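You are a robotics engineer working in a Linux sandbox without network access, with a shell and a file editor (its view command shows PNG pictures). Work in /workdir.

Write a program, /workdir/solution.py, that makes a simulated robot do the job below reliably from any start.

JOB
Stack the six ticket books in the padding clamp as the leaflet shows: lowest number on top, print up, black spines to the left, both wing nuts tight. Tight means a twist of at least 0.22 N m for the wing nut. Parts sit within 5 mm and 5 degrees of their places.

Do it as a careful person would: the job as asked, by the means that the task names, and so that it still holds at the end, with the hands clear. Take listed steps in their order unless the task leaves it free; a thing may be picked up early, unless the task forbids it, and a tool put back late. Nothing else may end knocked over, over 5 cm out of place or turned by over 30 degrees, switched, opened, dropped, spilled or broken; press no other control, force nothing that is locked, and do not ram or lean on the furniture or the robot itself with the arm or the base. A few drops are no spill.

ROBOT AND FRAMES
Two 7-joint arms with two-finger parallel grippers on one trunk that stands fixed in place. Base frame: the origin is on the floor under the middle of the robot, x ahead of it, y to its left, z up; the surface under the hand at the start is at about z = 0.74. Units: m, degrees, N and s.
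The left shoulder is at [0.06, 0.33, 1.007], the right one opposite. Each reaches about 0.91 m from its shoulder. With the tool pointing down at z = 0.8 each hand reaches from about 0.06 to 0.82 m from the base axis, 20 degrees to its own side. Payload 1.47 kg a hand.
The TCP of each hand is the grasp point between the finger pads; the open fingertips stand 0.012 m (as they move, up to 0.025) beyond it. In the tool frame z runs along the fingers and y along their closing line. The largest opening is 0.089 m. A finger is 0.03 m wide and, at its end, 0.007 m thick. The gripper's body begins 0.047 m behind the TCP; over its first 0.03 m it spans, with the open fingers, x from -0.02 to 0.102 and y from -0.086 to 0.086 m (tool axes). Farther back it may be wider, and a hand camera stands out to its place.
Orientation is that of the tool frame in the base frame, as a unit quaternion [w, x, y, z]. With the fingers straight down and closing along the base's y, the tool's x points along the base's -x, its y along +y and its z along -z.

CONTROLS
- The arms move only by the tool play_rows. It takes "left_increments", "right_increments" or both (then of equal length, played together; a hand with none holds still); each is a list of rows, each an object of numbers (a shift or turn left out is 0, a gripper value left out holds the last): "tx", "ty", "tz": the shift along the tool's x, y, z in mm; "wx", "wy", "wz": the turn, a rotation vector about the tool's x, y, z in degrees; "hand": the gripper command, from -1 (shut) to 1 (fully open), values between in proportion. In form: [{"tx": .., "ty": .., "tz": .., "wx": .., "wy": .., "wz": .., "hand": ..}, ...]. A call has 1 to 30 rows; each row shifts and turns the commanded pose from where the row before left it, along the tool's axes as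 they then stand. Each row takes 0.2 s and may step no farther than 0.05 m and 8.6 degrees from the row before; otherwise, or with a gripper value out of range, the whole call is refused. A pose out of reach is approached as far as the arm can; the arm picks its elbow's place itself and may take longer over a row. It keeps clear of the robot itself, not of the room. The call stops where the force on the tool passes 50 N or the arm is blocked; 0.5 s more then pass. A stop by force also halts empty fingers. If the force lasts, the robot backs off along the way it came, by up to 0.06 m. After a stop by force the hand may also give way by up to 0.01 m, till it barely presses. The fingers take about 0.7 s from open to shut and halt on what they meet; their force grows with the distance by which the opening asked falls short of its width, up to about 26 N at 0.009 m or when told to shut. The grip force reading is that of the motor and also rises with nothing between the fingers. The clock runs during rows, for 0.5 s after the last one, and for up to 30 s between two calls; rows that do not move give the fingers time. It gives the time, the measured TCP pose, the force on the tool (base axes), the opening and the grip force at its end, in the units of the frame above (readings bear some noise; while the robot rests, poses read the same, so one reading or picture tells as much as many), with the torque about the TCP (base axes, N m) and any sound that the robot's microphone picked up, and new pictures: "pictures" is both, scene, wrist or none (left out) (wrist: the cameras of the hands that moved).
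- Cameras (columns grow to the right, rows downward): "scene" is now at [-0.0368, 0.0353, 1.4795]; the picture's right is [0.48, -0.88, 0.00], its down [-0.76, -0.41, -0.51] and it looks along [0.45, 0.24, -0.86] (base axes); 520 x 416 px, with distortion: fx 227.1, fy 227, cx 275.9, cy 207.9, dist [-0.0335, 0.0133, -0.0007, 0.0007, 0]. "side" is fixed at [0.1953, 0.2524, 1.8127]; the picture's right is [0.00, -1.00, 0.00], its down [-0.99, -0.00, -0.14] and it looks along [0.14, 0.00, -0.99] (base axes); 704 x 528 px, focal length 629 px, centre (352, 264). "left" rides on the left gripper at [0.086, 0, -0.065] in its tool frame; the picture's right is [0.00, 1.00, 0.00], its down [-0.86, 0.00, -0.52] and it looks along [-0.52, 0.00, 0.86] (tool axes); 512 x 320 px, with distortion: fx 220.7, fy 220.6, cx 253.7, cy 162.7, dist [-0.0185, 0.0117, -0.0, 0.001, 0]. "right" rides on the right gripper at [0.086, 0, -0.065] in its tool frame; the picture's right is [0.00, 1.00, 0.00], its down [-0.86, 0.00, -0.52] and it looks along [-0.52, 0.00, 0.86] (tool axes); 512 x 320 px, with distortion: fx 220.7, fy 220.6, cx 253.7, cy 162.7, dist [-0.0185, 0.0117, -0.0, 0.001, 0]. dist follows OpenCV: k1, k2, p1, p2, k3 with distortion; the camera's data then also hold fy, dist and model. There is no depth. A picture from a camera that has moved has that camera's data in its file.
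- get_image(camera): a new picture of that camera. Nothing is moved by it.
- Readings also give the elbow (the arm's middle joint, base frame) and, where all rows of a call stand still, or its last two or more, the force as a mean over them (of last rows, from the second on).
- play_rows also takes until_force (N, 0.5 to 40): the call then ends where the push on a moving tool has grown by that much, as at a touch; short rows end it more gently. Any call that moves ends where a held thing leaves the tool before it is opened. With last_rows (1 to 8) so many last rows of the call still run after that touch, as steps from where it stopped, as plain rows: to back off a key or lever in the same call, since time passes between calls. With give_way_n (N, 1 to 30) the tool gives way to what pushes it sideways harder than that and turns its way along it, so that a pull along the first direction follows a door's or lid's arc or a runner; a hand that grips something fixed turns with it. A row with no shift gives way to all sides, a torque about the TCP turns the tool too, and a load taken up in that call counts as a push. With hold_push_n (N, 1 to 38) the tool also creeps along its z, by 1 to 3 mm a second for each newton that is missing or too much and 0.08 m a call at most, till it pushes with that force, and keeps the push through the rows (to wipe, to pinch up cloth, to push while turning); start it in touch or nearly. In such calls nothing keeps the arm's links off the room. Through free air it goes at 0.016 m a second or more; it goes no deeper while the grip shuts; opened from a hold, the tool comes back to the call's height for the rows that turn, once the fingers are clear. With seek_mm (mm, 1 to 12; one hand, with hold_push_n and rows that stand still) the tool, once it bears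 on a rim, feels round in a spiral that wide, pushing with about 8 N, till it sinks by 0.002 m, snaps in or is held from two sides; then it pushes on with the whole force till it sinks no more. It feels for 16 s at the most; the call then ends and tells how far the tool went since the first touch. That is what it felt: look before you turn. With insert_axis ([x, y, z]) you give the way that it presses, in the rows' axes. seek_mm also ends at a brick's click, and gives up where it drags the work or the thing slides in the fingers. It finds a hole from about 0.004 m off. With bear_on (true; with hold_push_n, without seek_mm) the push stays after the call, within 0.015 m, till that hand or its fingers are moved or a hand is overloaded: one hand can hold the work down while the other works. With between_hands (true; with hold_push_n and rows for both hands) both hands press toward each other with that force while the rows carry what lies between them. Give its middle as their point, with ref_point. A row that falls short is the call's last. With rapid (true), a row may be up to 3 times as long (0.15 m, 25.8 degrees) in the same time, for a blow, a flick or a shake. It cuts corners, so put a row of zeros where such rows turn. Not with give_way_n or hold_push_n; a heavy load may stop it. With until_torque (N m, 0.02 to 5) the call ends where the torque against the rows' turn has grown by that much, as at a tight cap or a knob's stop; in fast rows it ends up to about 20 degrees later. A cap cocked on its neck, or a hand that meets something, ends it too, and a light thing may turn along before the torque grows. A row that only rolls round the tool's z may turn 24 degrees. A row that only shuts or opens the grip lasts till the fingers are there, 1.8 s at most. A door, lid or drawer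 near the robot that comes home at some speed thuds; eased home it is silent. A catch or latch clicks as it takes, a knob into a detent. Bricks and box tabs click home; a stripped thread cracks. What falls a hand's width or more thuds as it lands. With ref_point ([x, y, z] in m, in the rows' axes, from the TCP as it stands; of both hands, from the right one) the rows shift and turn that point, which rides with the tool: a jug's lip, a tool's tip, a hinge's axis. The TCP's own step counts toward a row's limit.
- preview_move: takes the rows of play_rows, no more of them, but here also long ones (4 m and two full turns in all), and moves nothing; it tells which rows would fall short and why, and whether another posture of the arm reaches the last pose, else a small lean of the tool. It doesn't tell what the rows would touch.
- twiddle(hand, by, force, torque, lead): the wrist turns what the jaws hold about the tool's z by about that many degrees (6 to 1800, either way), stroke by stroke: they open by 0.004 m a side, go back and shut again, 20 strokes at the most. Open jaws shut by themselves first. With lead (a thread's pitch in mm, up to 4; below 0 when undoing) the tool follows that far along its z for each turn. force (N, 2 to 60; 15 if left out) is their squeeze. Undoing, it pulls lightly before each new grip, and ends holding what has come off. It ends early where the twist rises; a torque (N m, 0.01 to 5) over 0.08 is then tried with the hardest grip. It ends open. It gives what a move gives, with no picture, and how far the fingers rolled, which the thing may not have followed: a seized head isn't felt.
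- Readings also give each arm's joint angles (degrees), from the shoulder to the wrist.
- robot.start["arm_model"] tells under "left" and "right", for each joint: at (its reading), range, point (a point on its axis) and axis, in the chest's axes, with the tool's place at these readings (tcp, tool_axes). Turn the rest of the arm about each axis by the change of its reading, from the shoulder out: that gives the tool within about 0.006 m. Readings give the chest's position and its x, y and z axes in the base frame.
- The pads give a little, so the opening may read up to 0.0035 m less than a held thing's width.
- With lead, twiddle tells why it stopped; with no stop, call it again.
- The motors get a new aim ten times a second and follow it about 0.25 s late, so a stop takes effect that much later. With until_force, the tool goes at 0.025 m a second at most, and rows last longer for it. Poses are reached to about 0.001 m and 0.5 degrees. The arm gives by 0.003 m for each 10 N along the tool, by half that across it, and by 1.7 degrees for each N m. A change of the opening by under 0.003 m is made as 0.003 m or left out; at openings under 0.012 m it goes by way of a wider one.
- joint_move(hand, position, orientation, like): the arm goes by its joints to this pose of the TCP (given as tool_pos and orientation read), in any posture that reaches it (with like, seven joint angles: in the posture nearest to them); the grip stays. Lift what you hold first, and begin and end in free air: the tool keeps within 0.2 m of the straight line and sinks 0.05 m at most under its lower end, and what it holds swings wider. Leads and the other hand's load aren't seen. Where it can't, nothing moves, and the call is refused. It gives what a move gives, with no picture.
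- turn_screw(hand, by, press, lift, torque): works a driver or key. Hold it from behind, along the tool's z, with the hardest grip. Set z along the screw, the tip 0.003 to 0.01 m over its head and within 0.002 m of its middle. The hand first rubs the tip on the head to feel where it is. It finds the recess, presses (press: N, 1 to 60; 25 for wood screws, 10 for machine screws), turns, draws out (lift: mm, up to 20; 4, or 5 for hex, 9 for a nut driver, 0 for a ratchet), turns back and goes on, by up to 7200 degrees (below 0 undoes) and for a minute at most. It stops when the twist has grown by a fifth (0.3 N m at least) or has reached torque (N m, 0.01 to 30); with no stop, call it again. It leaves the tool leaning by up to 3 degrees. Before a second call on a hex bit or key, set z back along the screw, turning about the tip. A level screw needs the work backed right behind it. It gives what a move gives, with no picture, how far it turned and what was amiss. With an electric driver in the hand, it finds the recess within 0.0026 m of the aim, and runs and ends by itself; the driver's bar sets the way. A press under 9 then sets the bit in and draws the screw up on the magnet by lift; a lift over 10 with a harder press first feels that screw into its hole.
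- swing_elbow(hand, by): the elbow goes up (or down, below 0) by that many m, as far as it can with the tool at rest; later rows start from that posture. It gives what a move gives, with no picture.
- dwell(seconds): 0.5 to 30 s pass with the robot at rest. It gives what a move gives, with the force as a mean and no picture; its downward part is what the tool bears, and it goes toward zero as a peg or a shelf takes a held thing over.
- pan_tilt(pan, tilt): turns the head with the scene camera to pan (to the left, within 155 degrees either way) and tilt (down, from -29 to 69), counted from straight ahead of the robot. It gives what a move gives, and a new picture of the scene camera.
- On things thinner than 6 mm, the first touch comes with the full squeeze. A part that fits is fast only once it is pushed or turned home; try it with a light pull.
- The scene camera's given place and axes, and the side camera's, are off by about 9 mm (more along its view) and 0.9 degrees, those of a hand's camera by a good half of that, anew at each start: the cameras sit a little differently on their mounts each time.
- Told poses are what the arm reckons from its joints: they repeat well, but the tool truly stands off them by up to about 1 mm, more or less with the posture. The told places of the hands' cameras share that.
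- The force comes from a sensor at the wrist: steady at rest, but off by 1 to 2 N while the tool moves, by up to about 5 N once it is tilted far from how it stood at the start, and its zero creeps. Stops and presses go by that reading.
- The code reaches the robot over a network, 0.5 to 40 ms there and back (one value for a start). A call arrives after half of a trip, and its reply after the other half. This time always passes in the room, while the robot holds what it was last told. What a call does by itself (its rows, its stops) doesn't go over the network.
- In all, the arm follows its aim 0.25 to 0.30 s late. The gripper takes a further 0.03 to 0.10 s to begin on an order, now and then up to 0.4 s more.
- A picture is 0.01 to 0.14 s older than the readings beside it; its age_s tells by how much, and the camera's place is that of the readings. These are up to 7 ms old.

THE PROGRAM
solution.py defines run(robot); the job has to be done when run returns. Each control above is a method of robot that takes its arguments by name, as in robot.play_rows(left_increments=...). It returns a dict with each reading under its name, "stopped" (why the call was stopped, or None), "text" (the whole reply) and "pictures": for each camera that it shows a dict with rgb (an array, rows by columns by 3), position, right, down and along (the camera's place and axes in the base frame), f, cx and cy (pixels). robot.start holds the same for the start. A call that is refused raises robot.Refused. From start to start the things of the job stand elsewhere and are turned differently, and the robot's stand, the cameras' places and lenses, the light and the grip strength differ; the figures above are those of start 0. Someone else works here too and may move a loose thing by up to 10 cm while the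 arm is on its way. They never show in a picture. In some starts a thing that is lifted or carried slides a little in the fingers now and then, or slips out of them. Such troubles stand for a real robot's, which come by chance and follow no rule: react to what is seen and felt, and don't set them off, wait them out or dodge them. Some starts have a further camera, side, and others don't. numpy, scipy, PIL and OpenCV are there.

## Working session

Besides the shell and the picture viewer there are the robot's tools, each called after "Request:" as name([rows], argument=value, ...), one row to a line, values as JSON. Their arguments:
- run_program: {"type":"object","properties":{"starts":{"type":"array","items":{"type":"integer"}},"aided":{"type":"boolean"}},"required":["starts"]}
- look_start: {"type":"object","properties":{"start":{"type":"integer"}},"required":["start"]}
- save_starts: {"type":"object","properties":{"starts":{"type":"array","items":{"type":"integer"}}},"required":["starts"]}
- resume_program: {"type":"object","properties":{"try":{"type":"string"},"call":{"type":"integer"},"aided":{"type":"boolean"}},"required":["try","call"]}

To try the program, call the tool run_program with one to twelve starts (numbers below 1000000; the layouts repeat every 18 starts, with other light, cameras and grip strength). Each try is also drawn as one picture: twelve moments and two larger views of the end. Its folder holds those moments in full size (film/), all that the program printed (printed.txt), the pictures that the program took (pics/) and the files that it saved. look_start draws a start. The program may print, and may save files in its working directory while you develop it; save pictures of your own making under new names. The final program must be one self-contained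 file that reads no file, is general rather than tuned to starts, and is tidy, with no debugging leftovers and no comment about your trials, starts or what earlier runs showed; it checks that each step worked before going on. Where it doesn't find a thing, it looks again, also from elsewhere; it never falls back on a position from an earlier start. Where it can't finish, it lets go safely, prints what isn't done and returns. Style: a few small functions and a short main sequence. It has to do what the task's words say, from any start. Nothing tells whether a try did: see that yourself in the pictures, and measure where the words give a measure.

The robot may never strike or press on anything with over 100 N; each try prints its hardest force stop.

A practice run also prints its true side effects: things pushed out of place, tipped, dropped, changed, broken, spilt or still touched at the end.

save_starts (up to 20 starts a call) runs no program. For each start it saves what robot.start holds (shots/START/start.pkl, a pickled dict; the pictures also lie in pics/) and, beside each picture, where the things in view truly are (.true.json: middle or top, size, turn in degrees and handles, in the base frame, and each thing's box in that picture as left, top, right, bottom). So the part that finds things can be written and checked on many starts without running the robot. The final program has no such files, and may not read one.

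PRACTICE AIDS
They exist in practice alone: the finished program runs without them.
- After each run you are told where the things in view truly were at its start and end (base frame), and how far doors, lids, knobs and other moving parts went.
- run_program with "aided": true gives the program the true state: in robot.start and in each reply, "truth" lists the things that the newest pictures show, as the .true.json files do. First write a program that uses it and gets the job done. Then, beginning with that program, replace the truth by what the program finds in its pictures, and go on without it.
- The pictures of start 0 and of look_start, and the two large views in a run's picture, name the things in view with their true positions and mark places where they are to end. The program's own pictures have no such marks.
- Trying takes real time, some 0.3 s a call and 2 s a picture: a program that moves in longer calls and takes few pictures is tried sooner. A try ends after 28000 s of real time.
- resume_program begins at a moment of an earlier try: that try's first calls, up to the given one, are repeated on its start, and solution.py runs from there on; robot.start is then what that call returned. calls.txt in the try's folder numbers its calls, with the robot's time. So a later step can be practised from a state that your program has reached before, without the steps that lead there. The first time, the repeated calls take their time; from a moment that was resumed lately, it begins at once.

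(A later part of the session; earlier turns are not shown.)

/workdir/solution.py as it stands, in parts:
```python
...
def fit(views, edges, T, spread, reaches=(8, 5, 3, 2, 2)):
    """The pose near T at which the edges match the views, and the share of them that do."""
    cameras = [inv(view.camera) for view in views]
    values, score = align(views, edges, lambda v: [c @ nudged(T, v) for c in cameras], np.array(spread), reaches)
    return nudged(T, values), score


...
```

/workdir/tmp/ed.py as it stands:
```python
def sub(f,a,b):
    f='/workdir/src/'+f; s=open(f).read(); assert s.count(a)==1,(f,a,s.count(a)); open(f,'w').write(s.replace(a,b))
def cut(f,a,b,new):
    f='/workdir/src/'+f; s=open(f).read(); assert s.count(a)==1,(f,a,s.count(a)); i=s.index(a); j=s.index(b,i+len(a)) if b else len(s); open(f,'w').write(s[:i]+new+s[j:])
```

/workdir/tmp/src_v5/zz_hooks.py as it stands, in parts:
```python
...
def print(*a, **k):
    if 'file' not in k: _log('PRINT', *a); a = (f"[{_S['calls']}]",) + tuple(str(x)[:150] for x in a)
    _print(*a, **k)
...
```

```bash
cd /workdir && python build.py final && awk 'length>132{print FILENAME": "FNR": "length}' solution.py; cat src/b_vision.py src/d_find.py; python -m pyflakes solution.py 2>&1 | head
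```

```text
1293 lines
solution.py: 752: 138
solution.py: 873: 133
solution.py: 1099: 133


# ---------------------------------------------------------------- pictures

CELL = 0.003
GRID = np.stack(np.meshgrid(np.arange(0.1, 0.9, CELL), np.arange(-0.7, 0.9, CELL), [0.0], indexing="ij"), -1)[:, :, 0]


def sample(image, pixels, method=cv2.INTER_CUBIC):
    return cv2.remap(image, pixels.astype(np.float32), None, method)


def blur(image, sigma):
    return cv2.GaussianBlur(image, (0, 0), sigma)


def relative_colours(image):
    """Two colour ratios and the brightness, as logarithms, less the mat's: that takes out the light and the cast."""
    red, green, blue = np.moveaxis(np.log(image + 10), -1, 0)
    colours, mat = np.stack([red - green, green - blue, 0.3 * green], -1), np.array([0.03, 0.13, 1.49])
    for radius in (0.14, 0.1, 0.06):
        near = norm(colours - mat, axis=-1) < radius
        mat = np.median(colours[near], axis=0) if near.any() else mat
    return (colours - mat).astype(np.float32)


def colour_gap(colours, glare, shade):
    """How far the colours are from the line between glare and shade."""
    offset, line = colours - glare, shade - glare
    return norm(offset - np.clip(offset @ line / (line @ line), 0, 1)[..., None] * line, axis=-1)


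class View:
    """A hand camera's picture, placed by the tool's pose and the camera's measured mount."""

    def __init__(self, picture, arm):
        self.image = blur(picture["rgb"].astype(np.float32), 0.7)
        self.focal, self.centre = np.array([picture["f"], picture["fy"]]), np.array([picture["cx"], picture["cy"]])
        self.distortion = picture["dist"]
        axes = np.c_[picture["right"], picture["down"], picture["along"]] @ CAMERA[:3, :3].T
        self.tool = pose(arm.get("tool_pos"), Rotation.from_matrix(axes).as_matrix())
        self.camera = self.tool @ arm.mount
        self.colours = relative_colours(self.image)
        self.gaps = {name: colour_gap(self.colours, *np.float32(tint)) for name, tint in TINTS.items()}
        self.least_gap = np.minimum(np.min(list(self.gaps.values()), axis=0), 0.12)
        self.free = np.pad(np.ones(np.subtract(self.image.shape[:2], 8), np.uint8), 4)
        self.free = self.without(apply(self.tool, (finger(arm.opening) + link) * [1, side, 1])
                                 for side in (1, -1) for link in ([0, 0, 0], [0, 0.012, -0.025])).free

    def pixels(self, local):
        """Where points, given in the camera's frame, show in the picture."""
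        k1, k2, p1, p2, _ = self.distortion
        xy = local[..., :2] / np.maximum(local[..., 2:], 1e-3)
        r2 = np.minimum((xy ** 2).sum(-1, keepdims=True), 4)
        gain = 1 + k1 * r2 + k2 * r2 ** 2 + 2 * (xy @ [p2, p1])[..., None]
        return (xy * gain + r2 * [p2, p1]) * self.focal + self.centre

    def project(self, points):
        return self.pixels(apply(inv(self.camera), points))

    def without(self, bodies):
        """This view, less the parts that the bodies cover; each is given by its corners."""
        view = copy.copy(self)
        view.free = self.free.copy()
        for points in bodies:
            cv2.fillConvexPoly(view.free, cv2.convexHull(self.project(points).clip(-3000, 3000).astype(np.int32)), 0)
        return view

    def at(self, image, points):
        """The values of an image the size of this picture at rows of points; zero where they are hidden."""
        return sample(image * self.free, self.project(points), cv2.INTER_LINEAR)

    def painted(self, colours):
        """The image of where, of all known colours, one of these is the nearest."""
        return (np.min([self.gaps[colour] for colour in colours], axis=0) <= self.least_gap).astype(np.float32)

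    def brass(self):
        """The image of where there is brass."""
        warmth, yellowness = self.colours[..., 0], self.colours[..., 1]
        return ((yellowness - warmth > 0.15) & (warmth > 0.03) & (yellowness > 0.25)).astype(np.float32)

    def steel(self):
        """The image of where there is bare steel."""
        gap = colour_gap(self.colours, *np.float32([(-0.01, -0.1, 0.15), (0.055, 0.025, 0.01)]))
        return (gap < np.minimum(self.gaps["mat"], 0.045)).astype(np.float32)

    def contrast(self):
        """The image of the edges' strength, from 0 to 1; long straight edges count for little."""
        slope = norm(np.dstack([cv2.Sobel(self.image, -1, 1, 0), cv2.Sobel(self.image, -1, 0, 1)]), axis=-1)
        moments = cv2.cornerEigenValsAndVecs(np.ascontiguousarray(self.image[..., 1]), 17, 3)
        return np.clip(slope / 48 - 0.17, 0, 1) * np.minimum(5 * moments[..., 1] / (moments[..., 0] + 1e-6), 1)

    def find_edges(self, edges, local, reach):
        """The edges that show with the model at local, where the picture has them, their normals and weights."""
        points = apply(local, edges[:, 0])
        facing = np.einsum("nkj,nj->nk", edges[:, 2:] @ local[:3, :3].T, points) < 0
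        pixels = self.pixels(points)
        shown = facing.all(1) & (sample(self.free, pixels[None], cv2.INTER_NEAREST)[0] > 0)
        if not shown.any():
            return np.zeros((0, 3)), np.zeros((0, 2)), np.zeros((0, 2)), np.zeros(0)
        edges, pixels = edges[shown], pixels[shown]
        normals = unit(self.pixels(apply(local, edges[:, 0] + 1e-4 * edges[:, 1])) - pixels)[:, ::-1] * [1, -1]
        steps = np.arange(-reach - 1, reach + 1.1, 0.5)
        profile = sample(self.image, pixels[:, None] + steps[:, None] * normals[:, None])
        slope = norm(profile[:, 2:] - profile[:, :-2], axis=2)
        before, here, after, steps = slope[:, :-2], slope[:, 1:-1], slope[:, 2:], steps[2:-2]
        peaks = here * (here > before) * (here >= after)
        best = np.arange(len(peaks)), np.argmax(np.sqrt(peaks) * np.exp(-(steps / reach) ** 2), 1)
        offset = steps[best[1]] + 0.25 * ((before - after) / np.minimum(before + after - 2 * here, -1e-6))[best]
        return edges[:, 0], pixels + offset[:, None] * normals, normals, np.minimum(peaks[best] / 10, 1) ** 2


def align(views, edges, locate, spread, reaches):
    """Fits the values that locate turns into the model's pose in each camera. Gives them and the share that fits."""
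    def misses(values):
        return np.concatenate([((view.pixels(apply(local, points)) - pixels) * normals).sum(1)
                               for view, local, (points, pixels, normals, _) in zip(views, locate(values), found)])

    values = np.zeros(len(spread))
    for reach in reaches:
        found = [view.find_edges(edges, local, reach) for view, local in zip(views, locate(values))]
        weights, miss = np.concatenate([f[3] for f in found]), misses(values)
        slopes = np.stack([misses(values + 1e-3 * change) - miss for change in np.diag(spread)], 1) * 1e3
        step = np.zeros(len(spread))
        for _ in range(4):
            weighted = slopes.T * weights / (1 + ((miss + slopes @ step) / (reach / 4)) ** 2)
            step = -np.linalg.solve(weighted @ slopes + np.eye(len(spread)), weighted @ miss + values / spread)
        values = values + step * spread
    return values, (weights * np.exp(-misses(values) ** 2)).sum() / max(len(weights), 30)


def fit(views, edges, T, spread, reaches=(8, 5, 3, 2, 2)):
    """The pose near T at which the edges match the views, and the share of them that do."""
    cameras = [inv(view.camera) for view in views]
    values, score = align(views, edges, lambda v: [c @ nudged(T, v) for c in cameras], np.array(spread), reaches)
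    return nudged(T, values), score


def best_fit(views, edges, starts, spread, reaches=(8, 5, 3, 2, 2)):
    return max((fit(views, edges, T, spread, reaches) for T in starts), key=lambda found: found[1])


def peaks_of(plan, least):
    """Where on the grid the plan peaks at that value or more, the highest first."""
    peaks = np.argwhere((plan == cv2.dilate(plan, np.ones((15, 15)))) & (plan >= least))
    return sorted(map(tuple, peaks), key=lambda cell: -plan[cell])


def rectangles(plan, size, count):
    """Poses on the grid of rectangles that the plan fills, with little of it around; the best first."""
    steps = CELL * np.arange(-int(size[1] / 2 / CELL) - 8, int(size[1] / 2 / CELL) + 9)
    offsets = np.stack(np.meshgrid(steps, steps, [0.0], indexing="ij"), -1)[:, :, 0]
    yaws, scores = range(-90, 90, 5), []
    for yaw in yaws:
        beyond = (np.abs(offsets @ turn(UP, yaw))[..., :2] - np.divide(size[:2], 2)).max(-1)
        inner, border = beyond < 0, (beyond > 0.003) & (beyond < 0.012)
        scores.append(cv2.filter2D(plan, -1, inner / inner.sum() - border / border.sum(), borderType=cv2.BORDER_CONSTANT))
    best = np.argmax(scores, axis=0)
    return [pose(GRID[cell], turn(UP, yaws[best[cell]])) for cell in peaks_of(blur(np.max(scores, axis=0), 1), 0.2)[:count]]


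# ---------------------------------------------------------------- the parts

def rectangle(x, y):
    return np.array([[x, y], [-x, y], [-x, -y], [x, -y]]) / 2


def circle(diameter):
    angles = np.radians(np.arange(0, 360, 15))
    return np.c_[np.cos(angles), np.sin(angles)] * diameter / 2 * 1.008


def edge(a, b, faces, gap):
    """Samples of the edge from a to b: place, direction and two normals that must face the camera."""
    count = max(1, round(norm(b - a) / gap))
    return [[a + (b - a) * (k + 0.5) / count, unit(b - a), *faces] for k in range(count)]


def sides(polygon, z):
    corners = np.c_[polygon, np.full(len(polygon), z)]
    return zip(corners, np.roll(corners, -1, axis=0))


def mark(polygon, z, facing=UP, gap=0.003):
    """The edges of a hole or a print in a flat face."""
    return np.array([s for a, b in sides(polygon, z) for s in edge(a, b, (facing, facing), gap)])


def prism(polygon, low, high, gap=0.003):
    """The edges of an upright prism over an anticlockwise polygon."""
    samples = [*mark(polygon, high, UP, gap), *mark(polygon, low, -UP, gap)]
    normals = [unit(np.cross(b - a, UP)) for a, b in sides(polygon, low)]
    for (a, b), normal, before in zip(sides(polygon, low), normals, np.roll(normals, 1, axis=0)):
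        rise = (high - low) * UP
        samples += edge(a, b, (UP, normal), gap) + edge(a + rise, b + rise, (-UP, normal), gap)
        samples += edge(a, a + rise, (normal, -before), gap) + edge(a, a + rise, (-normal, before), gap)
    return np.array(samples)


def ring(diameter, bore, height):
    return np.r_[prism(circle(diameter), 0, height), mark(circle(bore), height), mark(circle(bore), 0, -UP)]


def placed(T, edges):
    return np.concatenate([apply(T, edges[:, :1]), edges[:, 1:] @ T[:3, :3].T], axis=1)


# ---------------------------------------------------------------- finding the parts

FLAT = (0.005, 0.005, 1e-5, 1e-5, 1e-5, 0.05)  # how far a fit may stray along and about a part's axes
LOOSE = (0.008, 0.008, 0.004, 0.1, 0.1, 0.1)
AROUND = np.array([0 * X, X, -X, Y, -Y])
RANDOM = np.random.default_rng(0)


def middle(kind, T):
    return apply(T, kind.size[2] / 2 * UP)


def face(kind, T):
    """A row of points all over the top of a flat part at T."""
    width, length, height = kind.size
    return apply(T, box_points([-0.42 * width, -0.48 * length, height], [0.42 * width, 0.48 * length, height], length / 45))[None]


def likeness(view, kind, T):
    """How much the top of a flat part at T looks like its kind: by its colour, and by its print or the lack of it."""
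    top = face(kind, T)
    top = top[view.at(np.float32(1), top) > 0.99][None]
    if top.shape[1] < 150:
        return 0
    share, brightness = view.at(view.painted(kind.colours), top).mean(), view.at(view.colours[..., 2], top)[0]
    if kind is not BOOK:
        return share ** 2 * np.exp(-(kind is BOARD) * (brightness.std() / 0.04) ** 2)
    x, y, _ = apply(inv(T), top[0]).T
    ink = (y > kind.size[1] / 2 - SPINE) + 0.6 * ((abs(x - 0.011) < 0.0075) & (abs(y + 0.023) < 0.04))
    return 1.6 * np.sqrt(share) * max(0, unit(ink.mean() - ink) @ unit(brightness - brightness.mean())) ** 2


def outlines(view, kind, height, region=True):
    """Rough poses at that height, within a region of the grid, of patches with a flat part's colour and size."""
    plan = view.at(view.painted(kind.colours), GRID + (height + kind.size[2]) * UP) * region
    return [shifted(T, height * UP) for T in rectangles(plan, kind.size, 2 + 2 * len(kind.colours))]


def find_slabs(view, kind, height, region=True, least=0.3):
    """The poses of the flat parts of a kind that lie at that height, the best match first."""
    found = []
    for rough in outlines(view, kind, height, region):
        fits = [fit([view], kind.edges, rough @ pose(R=turn(UP, yaw)) @ pose([x, y, 0]), FLAT, (6, 4, 3, 2, 2))
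                for yaw in ((0, 180) if kind is BOOK else (0,))
                for x, y in ((0, 0), (0, 0.007), (0, 0.013), (0.005, 0), (-0.005, 0))]
        found.append(max(((score * likeness(view, kind, T), T) for T, score in fits), key=lambda pair: pair[0]))
    return [T for score, T in sorted(found, key=lambda pair: -pair[0]) if score > least]


def propped(kind, T):
    """The pose of a flat part as it lies at T, and with each of its edges in turn resting on something."""
    width, length, _ = kind.size
    hinges = [(side * width / 2 * X, side * tilt * Y) for side in (1, -1) for tilt in (12, 24)]
    hinges += [(side * length / 2 * Y, -side * 7 * X) for side in (1, -1)]
    return [T] + [T @ pose(point, turn(tilt, 1)) @ pose(-point) for point, tilt in hinges]


def read_number(view, T):
    """The number on the stub of the book at T, or None if it can't be read."""
    def match(number):
        sheet = Image.new("L", (240, 90))
        ImageDraw.Draw(sheet).text((5, 5), number, 255, ImageFont.load_default(60), stroke_width=2)
        lettering = blur(np.pad(np.float32(sheet.crop(sheet.getbbox()).resize((70, 23))), 2), 1)
        return cv2.matchTemplate(ink, lettering, cv2.TM_CCOEFF_NORMED).max()

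    stub = np.stack(np.meshgrid(np.arange(-0.024, 0.024, 0.0005), np.arange(0.052, 0.032, -0.0005), BOOK.size[2]), -1)
    ink = -sample(view.image[..., 1], view.project(apply(T, stub[:, :, 0])))
    number = max(NUMBERS, key=match)
    return number if match(number) > 0.5 else None


def find_standing(views, poses):
    """The pose of a guide that stands about at one of these, upright or leaning, and how well it fits."""
    axes = [0 * X] + [turn(UP, yaw) @ X for yaw in range(0, 360, 45)]
    starts = [T @ pose(R=turn(axis, 6)) for T in poses for axis in axes]
    return best_fit(views, GUIDE.edges, starts, (0.002, 0.002, 0.001, 0.04, 0.04, 0.15), (5, 3, 2, 2, 2))


def find_lying(views, rough):
    """The pose of a guide that lies along the y axis of rough, and how well it fits."""
    def best(starts, reaches):
        fits = [fit(views, edges, T, (0.005, 0.005, 0.008, 0.06, 0.06, 0.3), reaches) for T in starts]
        return max(((T, score * np.sqrt(steeliness(T))) for T, score in fits), key=lambda found: found[1])

    def steeliness(T):
        return np.mean([view.at(cue, apply(T, body)[None]) for view, cue in zip(views, cues)])

    centre, cues = pose([-0.005, -0.005, GUIDE.size[2] / 2]), [view.steel() for view in views]
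    edges, body = placed(inv(centre), GUIDE.edges), box_points([-0.003, -0.003, -0.045], [0.003, 0.003, 0.058], 0.003)
    rolls = [pose(R=turn(X, way) @ turn(UP, roll)) for way in (0, 180) for roll in range(0, 360, 30)]
    starts = [rough @ pose(rise * UP, turn(X, 90)) @ roll for rise in (-0.008, 0.004, 0.016) for roll in rolls]
    T, _ = best(starts, (12, 8, 5, 3, 2, 2))
    T, _ = best([T @ pose(slide * UP) @ roll for slide in (0, 0.012, -0.012) for roll in rolls], (6, 4, 3, 2, 2))
    changes = RANDOM.normal(0, [0.002, 0.002, 0.006, 0.02, 0.02, 0.3], (30, 6))
    T, score = best([T] + [nudged(T, change) for change in changes], (4, 3, 2, 2, 2))
    return T @ inv(centre), score


def signs(view, kind):
    """A plan of where a nut seems to lie, by its brass, or a collar, as a spot on mat or wood unlike all round it."""
    def around(image, cells):
        return blur(view.at(image, points), cells)

    points = GRID + MAT_TOP * UP
    if kind is NUT:
        return around(view.brass(), 3)
    plan = sample(np.log(view.image + 10), view.project(points), cv2.INTER_LINEAR)
    ring_cells = np.round(9 * turn(UP * np.arange(48)[:, None], 7.5)[:, 0, :2]).astype(int)
    unlike = np.min([norm(plan - np.roll(plan, cell, (0, 1)), axis=-1) for cell in ring_cells], axis=0)
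    ground = around(view.painted(["mat", "wood"]), 7) / (around(np.float32(1), 7) + 0.01)
    return 5 * blur(unlike * (view.at(np.float32(1), points) > 0.99), 2) * ground * (around(view.brass(), 3) < 0.1)


def find_attitude(views, kind, near, count=300):
    """The pose of a collar or a nut, however it lies, from close views, and how well it fits."""
    def cover(R, p):
        points = outline @ R.transpose(0, 2, 1) + p[:, None]
        return sum(sample(cue, view.project(points), cv2.INTER_LINEAR).mean(1) for view, cue in zip(views, cues))

    def refined(starts, reach):
        return best_fit(views, edges, starts, [0.003] * 3 + [0.3] * 3, (reach, 3, 2, 2, 2))

    centre = pose(kind.size[2] / 2 * UP)
    edges = placed(inv(centre), kind.edges)
    outline = RANDOM.permutation(np.unique(edges[:, 0].round(4), axis=0))[:90]
    cues = [blur(view.brass(), 1) if kind is NUT else blur(view.contrast(), 1.5) for view in views]
    R = Rotation.from_euler("ZYZ", RANDOM.uniform(0, 2 * np.pi, (count, 3))).as_matrix()
    p = RANDOM.normal(near, [0.009, 0.009, 0.004], (count, 3))
    for size in np.geomspace(1, 0.15, 60):
        new_R, new_p = R @ turn(RANDOM.normal(0, 23, (count, 3)), size), RANDOM.normal(p, 0.003 * size)
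        better = cover(new_R, new_p) > cover(R, p)
        R[better], p[better] = new_R[better], new_p[better]
    T, _ = refined(map(pose, p, R), 5)
    T, score = refined([T] + [nudged(T, change) for change in RANDOM.normal(0, [0.001] * 3 + [0.3] * 3, (100, 6))], 2)
    T = T @ pose(R=turn(X, 180 * (kind is COLLAR and T[2, 2] < 0))) @ inv(centre)
    points = apply(T, kind.edges[:, 0])
    brassy = np.mean([view.at(view.brass(), points[None]) for view in views]) > 0.3
    return T, score * (brassy == (kind is NUT) and points[:, 2].min() > TABLE - 0.004)


def settled(T, kind):
    """T put level, if it is nearly so."""
    if angle(T[:3, 2], UP) > (1.5 if kind is GUIDE else 5):
        return T
    return pose(middle(kind, T), swing(T[:3, 2], UP) @ T[:3, :3]) @ pose(-kind.size[2] / 2 * UP)


def fit_level(view, kind, T):
    """The pose of a part that may have slid and turned on the table since it was at T, and how well it fits."""
    centre = pose(middle(kind, T))
    moved, score = fit([view], placed(inv(centre) @ T, kind.edges), centre, FLAT, (4, 3, 2, 2))
    return moved @ inv(centre) @ T, score


def calibrate(views, start):
    """The camera's mount and the clamp's pose that best explain these views of the clamp, and how well.

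    Each view may be a little off, and blur may make the clamp look a little narrower or shorter.
    """
    def locate(values):
        mount, clamp = nudged(CAMERA, values[:6]), nudged(start, values[6:12]) @ np.diag([*(1 + values[12:14]), 1, 1])
        return [inv(view.tool @ mount) @ shifted(clamp, error) for view, error in zip(views, values[14:].reshape(-1, 3))]

    spread = np.r_[0.004, 0.004, 0.007, [0.01] * 3, np.multiply(FLAT, 2), 0.005, 0.003, [0.0003] * 3 * len(views)]
    values, score = align(views, CLAMP_EDGES, locate, spread, (14, 10, 7, 5, 3, 2, 2))
    return nudged(CAMERA, values[:6]), nudged(start, values[6:12]), score


def find_clamp(view, starts, barred):
    """The clamp's pose near one of the starts and how well it fits: by what shows of its base and, if it is on, of the bar."""
    def shown(T):
        rays = np.linspace(edges[:, 0], apply(inv(T), view.camera[:3, 3]), 60)[2:]
        return edges[np.min([outside(rays, *box).min(0) for box in boxes], axis=0) > 0]

    edges, boxes = CLAMP_EDGES, [(pose(PLATE * UP), (0.062, 0.15, STACK_TOP - PLATE))]
    if barred:
        edges = np.r_[edges, prism(rectangle(*BAR.size[:2]), STACK_TOP, STACK_TOP + BAR.size[2])]
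        boxes.append((pose(STACK_TOP * UP), np.add(BAR.size, [0.004, 0.004, 0])))
    return max((fit([view], shown(T), T, FLAT, (6, 4, 3, 2, 2)) for T in starts), key=lambda found: found[1])


def find_in_hand(view, kind, expected):
    """The pose of a held part in the tool's frame. It may have slid or tipped between the pads; the less, the likelier."""
    slides = [pose([x, 0, z], turn(Y, tip)) for x, z, tip in
              ((0, 0, 0), (0.008, 0, 0), (-0.008, 0, 0), (0, 0.006, 0), (0, 0, 10), (0, 0, -10))]
    edges, spread = placed(expected, kind.edges), (0.005, 0.0003, kind.size[1] / 70, 0.004, 0.1, 0.004)
    fits = [fit([view], edges, view.tool @ slide, spread, reaches) for slide in slides for reaches in ((4, 3, 2, 2), (12, 8, 5, 3, 2, 2))]
    return max(((inv(view.tool) @ T @ expected, score) for T, score in fits),
               key=lambda found: found[1] - min(20 * distance(found[0], expected), 0.12))
python3.13: No module named pyflakes
```

```bash
cd /workdir/tmp && cat > e1.py <<'EOF'
from ed import *
sub('d_find.py', '''    fits = [fit([view], edges, view.tool @ slide, spread, reaches) for slide in slides for reaches in ((4, 3, 2, 2), (12, 8, 5, 3, 2, 2))]
''', '''    fits = [fit([view], edges, view.tool @ slide, spread, reaches)
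            for slide in slides for reaches in ((4, 3, 2, 2), (12, 8, 5, 3, 2, 2))]
''')
EOF
python e1.py && cd .. && python build.py final && sed -n '874p;1100p' solution.py && python - <<'EOF'
import ast,builtins
t=ast.parse(open('/workdir/solution.py').read())
names={n.id for n in ast.walk(t) if isinstance(n,ast.Name) and isinstance(n.ctx,ast.Load)}|{n.attr for n in ast.walk(t) if isinstance(n,ast.Attribute)}
defs={n.name for n in ast.walk(t) if isinstance(n,(ast.FunctionDef,ast.ClassDef))}|{n.id for n in ast.walk(t) if isinstance(n,ast.Name) and isinstance(n.ctx,ast.Store)}
print('unused',sorted(defs-names))
EOF
cp solution.py tmp/final_v8.py; tail -25 solution.py; grep -n "truth\|open(" solution.py
```

```text
1294 lines
            return self.effort(arm, tool) + self.hindrance(tool, OPEN, self.obstacles(target)) + 3 * alike + (arm is not self.active)
            if slid or arm.opening < plan.pinch.width / 2 or angle(arm.held[:3, 2], plan.held[:3, 2]) > (25 if kind is GUIDE else 8):
unused ['_', '__init__', 'run']

def steps():
    """The leaflet's steps: each kind of part with its places in the clamp's frame."""
    yield GUIDE, [pose([*SOCKET * [1, side], PLATE - PEG], turn(UP, yaw)) for side, yaw in ((1, 0), (-1, -90))]
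    level = PLATE
    for kind, number in [(BOARD, None), *((BOOK, number) for number in sorted(NUMBERS, reverse=True)), (BOARD, None), (BAR, None)]:
        yield kind, [pose(level * UP)], number
        level += kind.size[2]
    yield COLLAR, [pose([0, y, level]) for y in (ROD_Y, -ROD_Y)]
    yield NUT, [pose([0, y, PERCH]) for y in (ROD_Y, -ROD_Y)]


def run(robot):
    bench, left = Bench(robot), list(steps())
    try:
        bench.survey()
        while left:
            bench.install(*left[0])
            left.pop(0)
        bench.tighten([pose([0, y, SEAT]) for y in (ROD_Y, -ROD_Y)])
        print("The books are stacked in the clamp and both wing nuts are tight.")
    except Exception as trouble:
        print(f"Stopped: {trouble}. Not done: {', '.join([step[0].name for step in left] + ['tightening the nuts'])}.")
        bench.let_go()
    bench.active.park()
```

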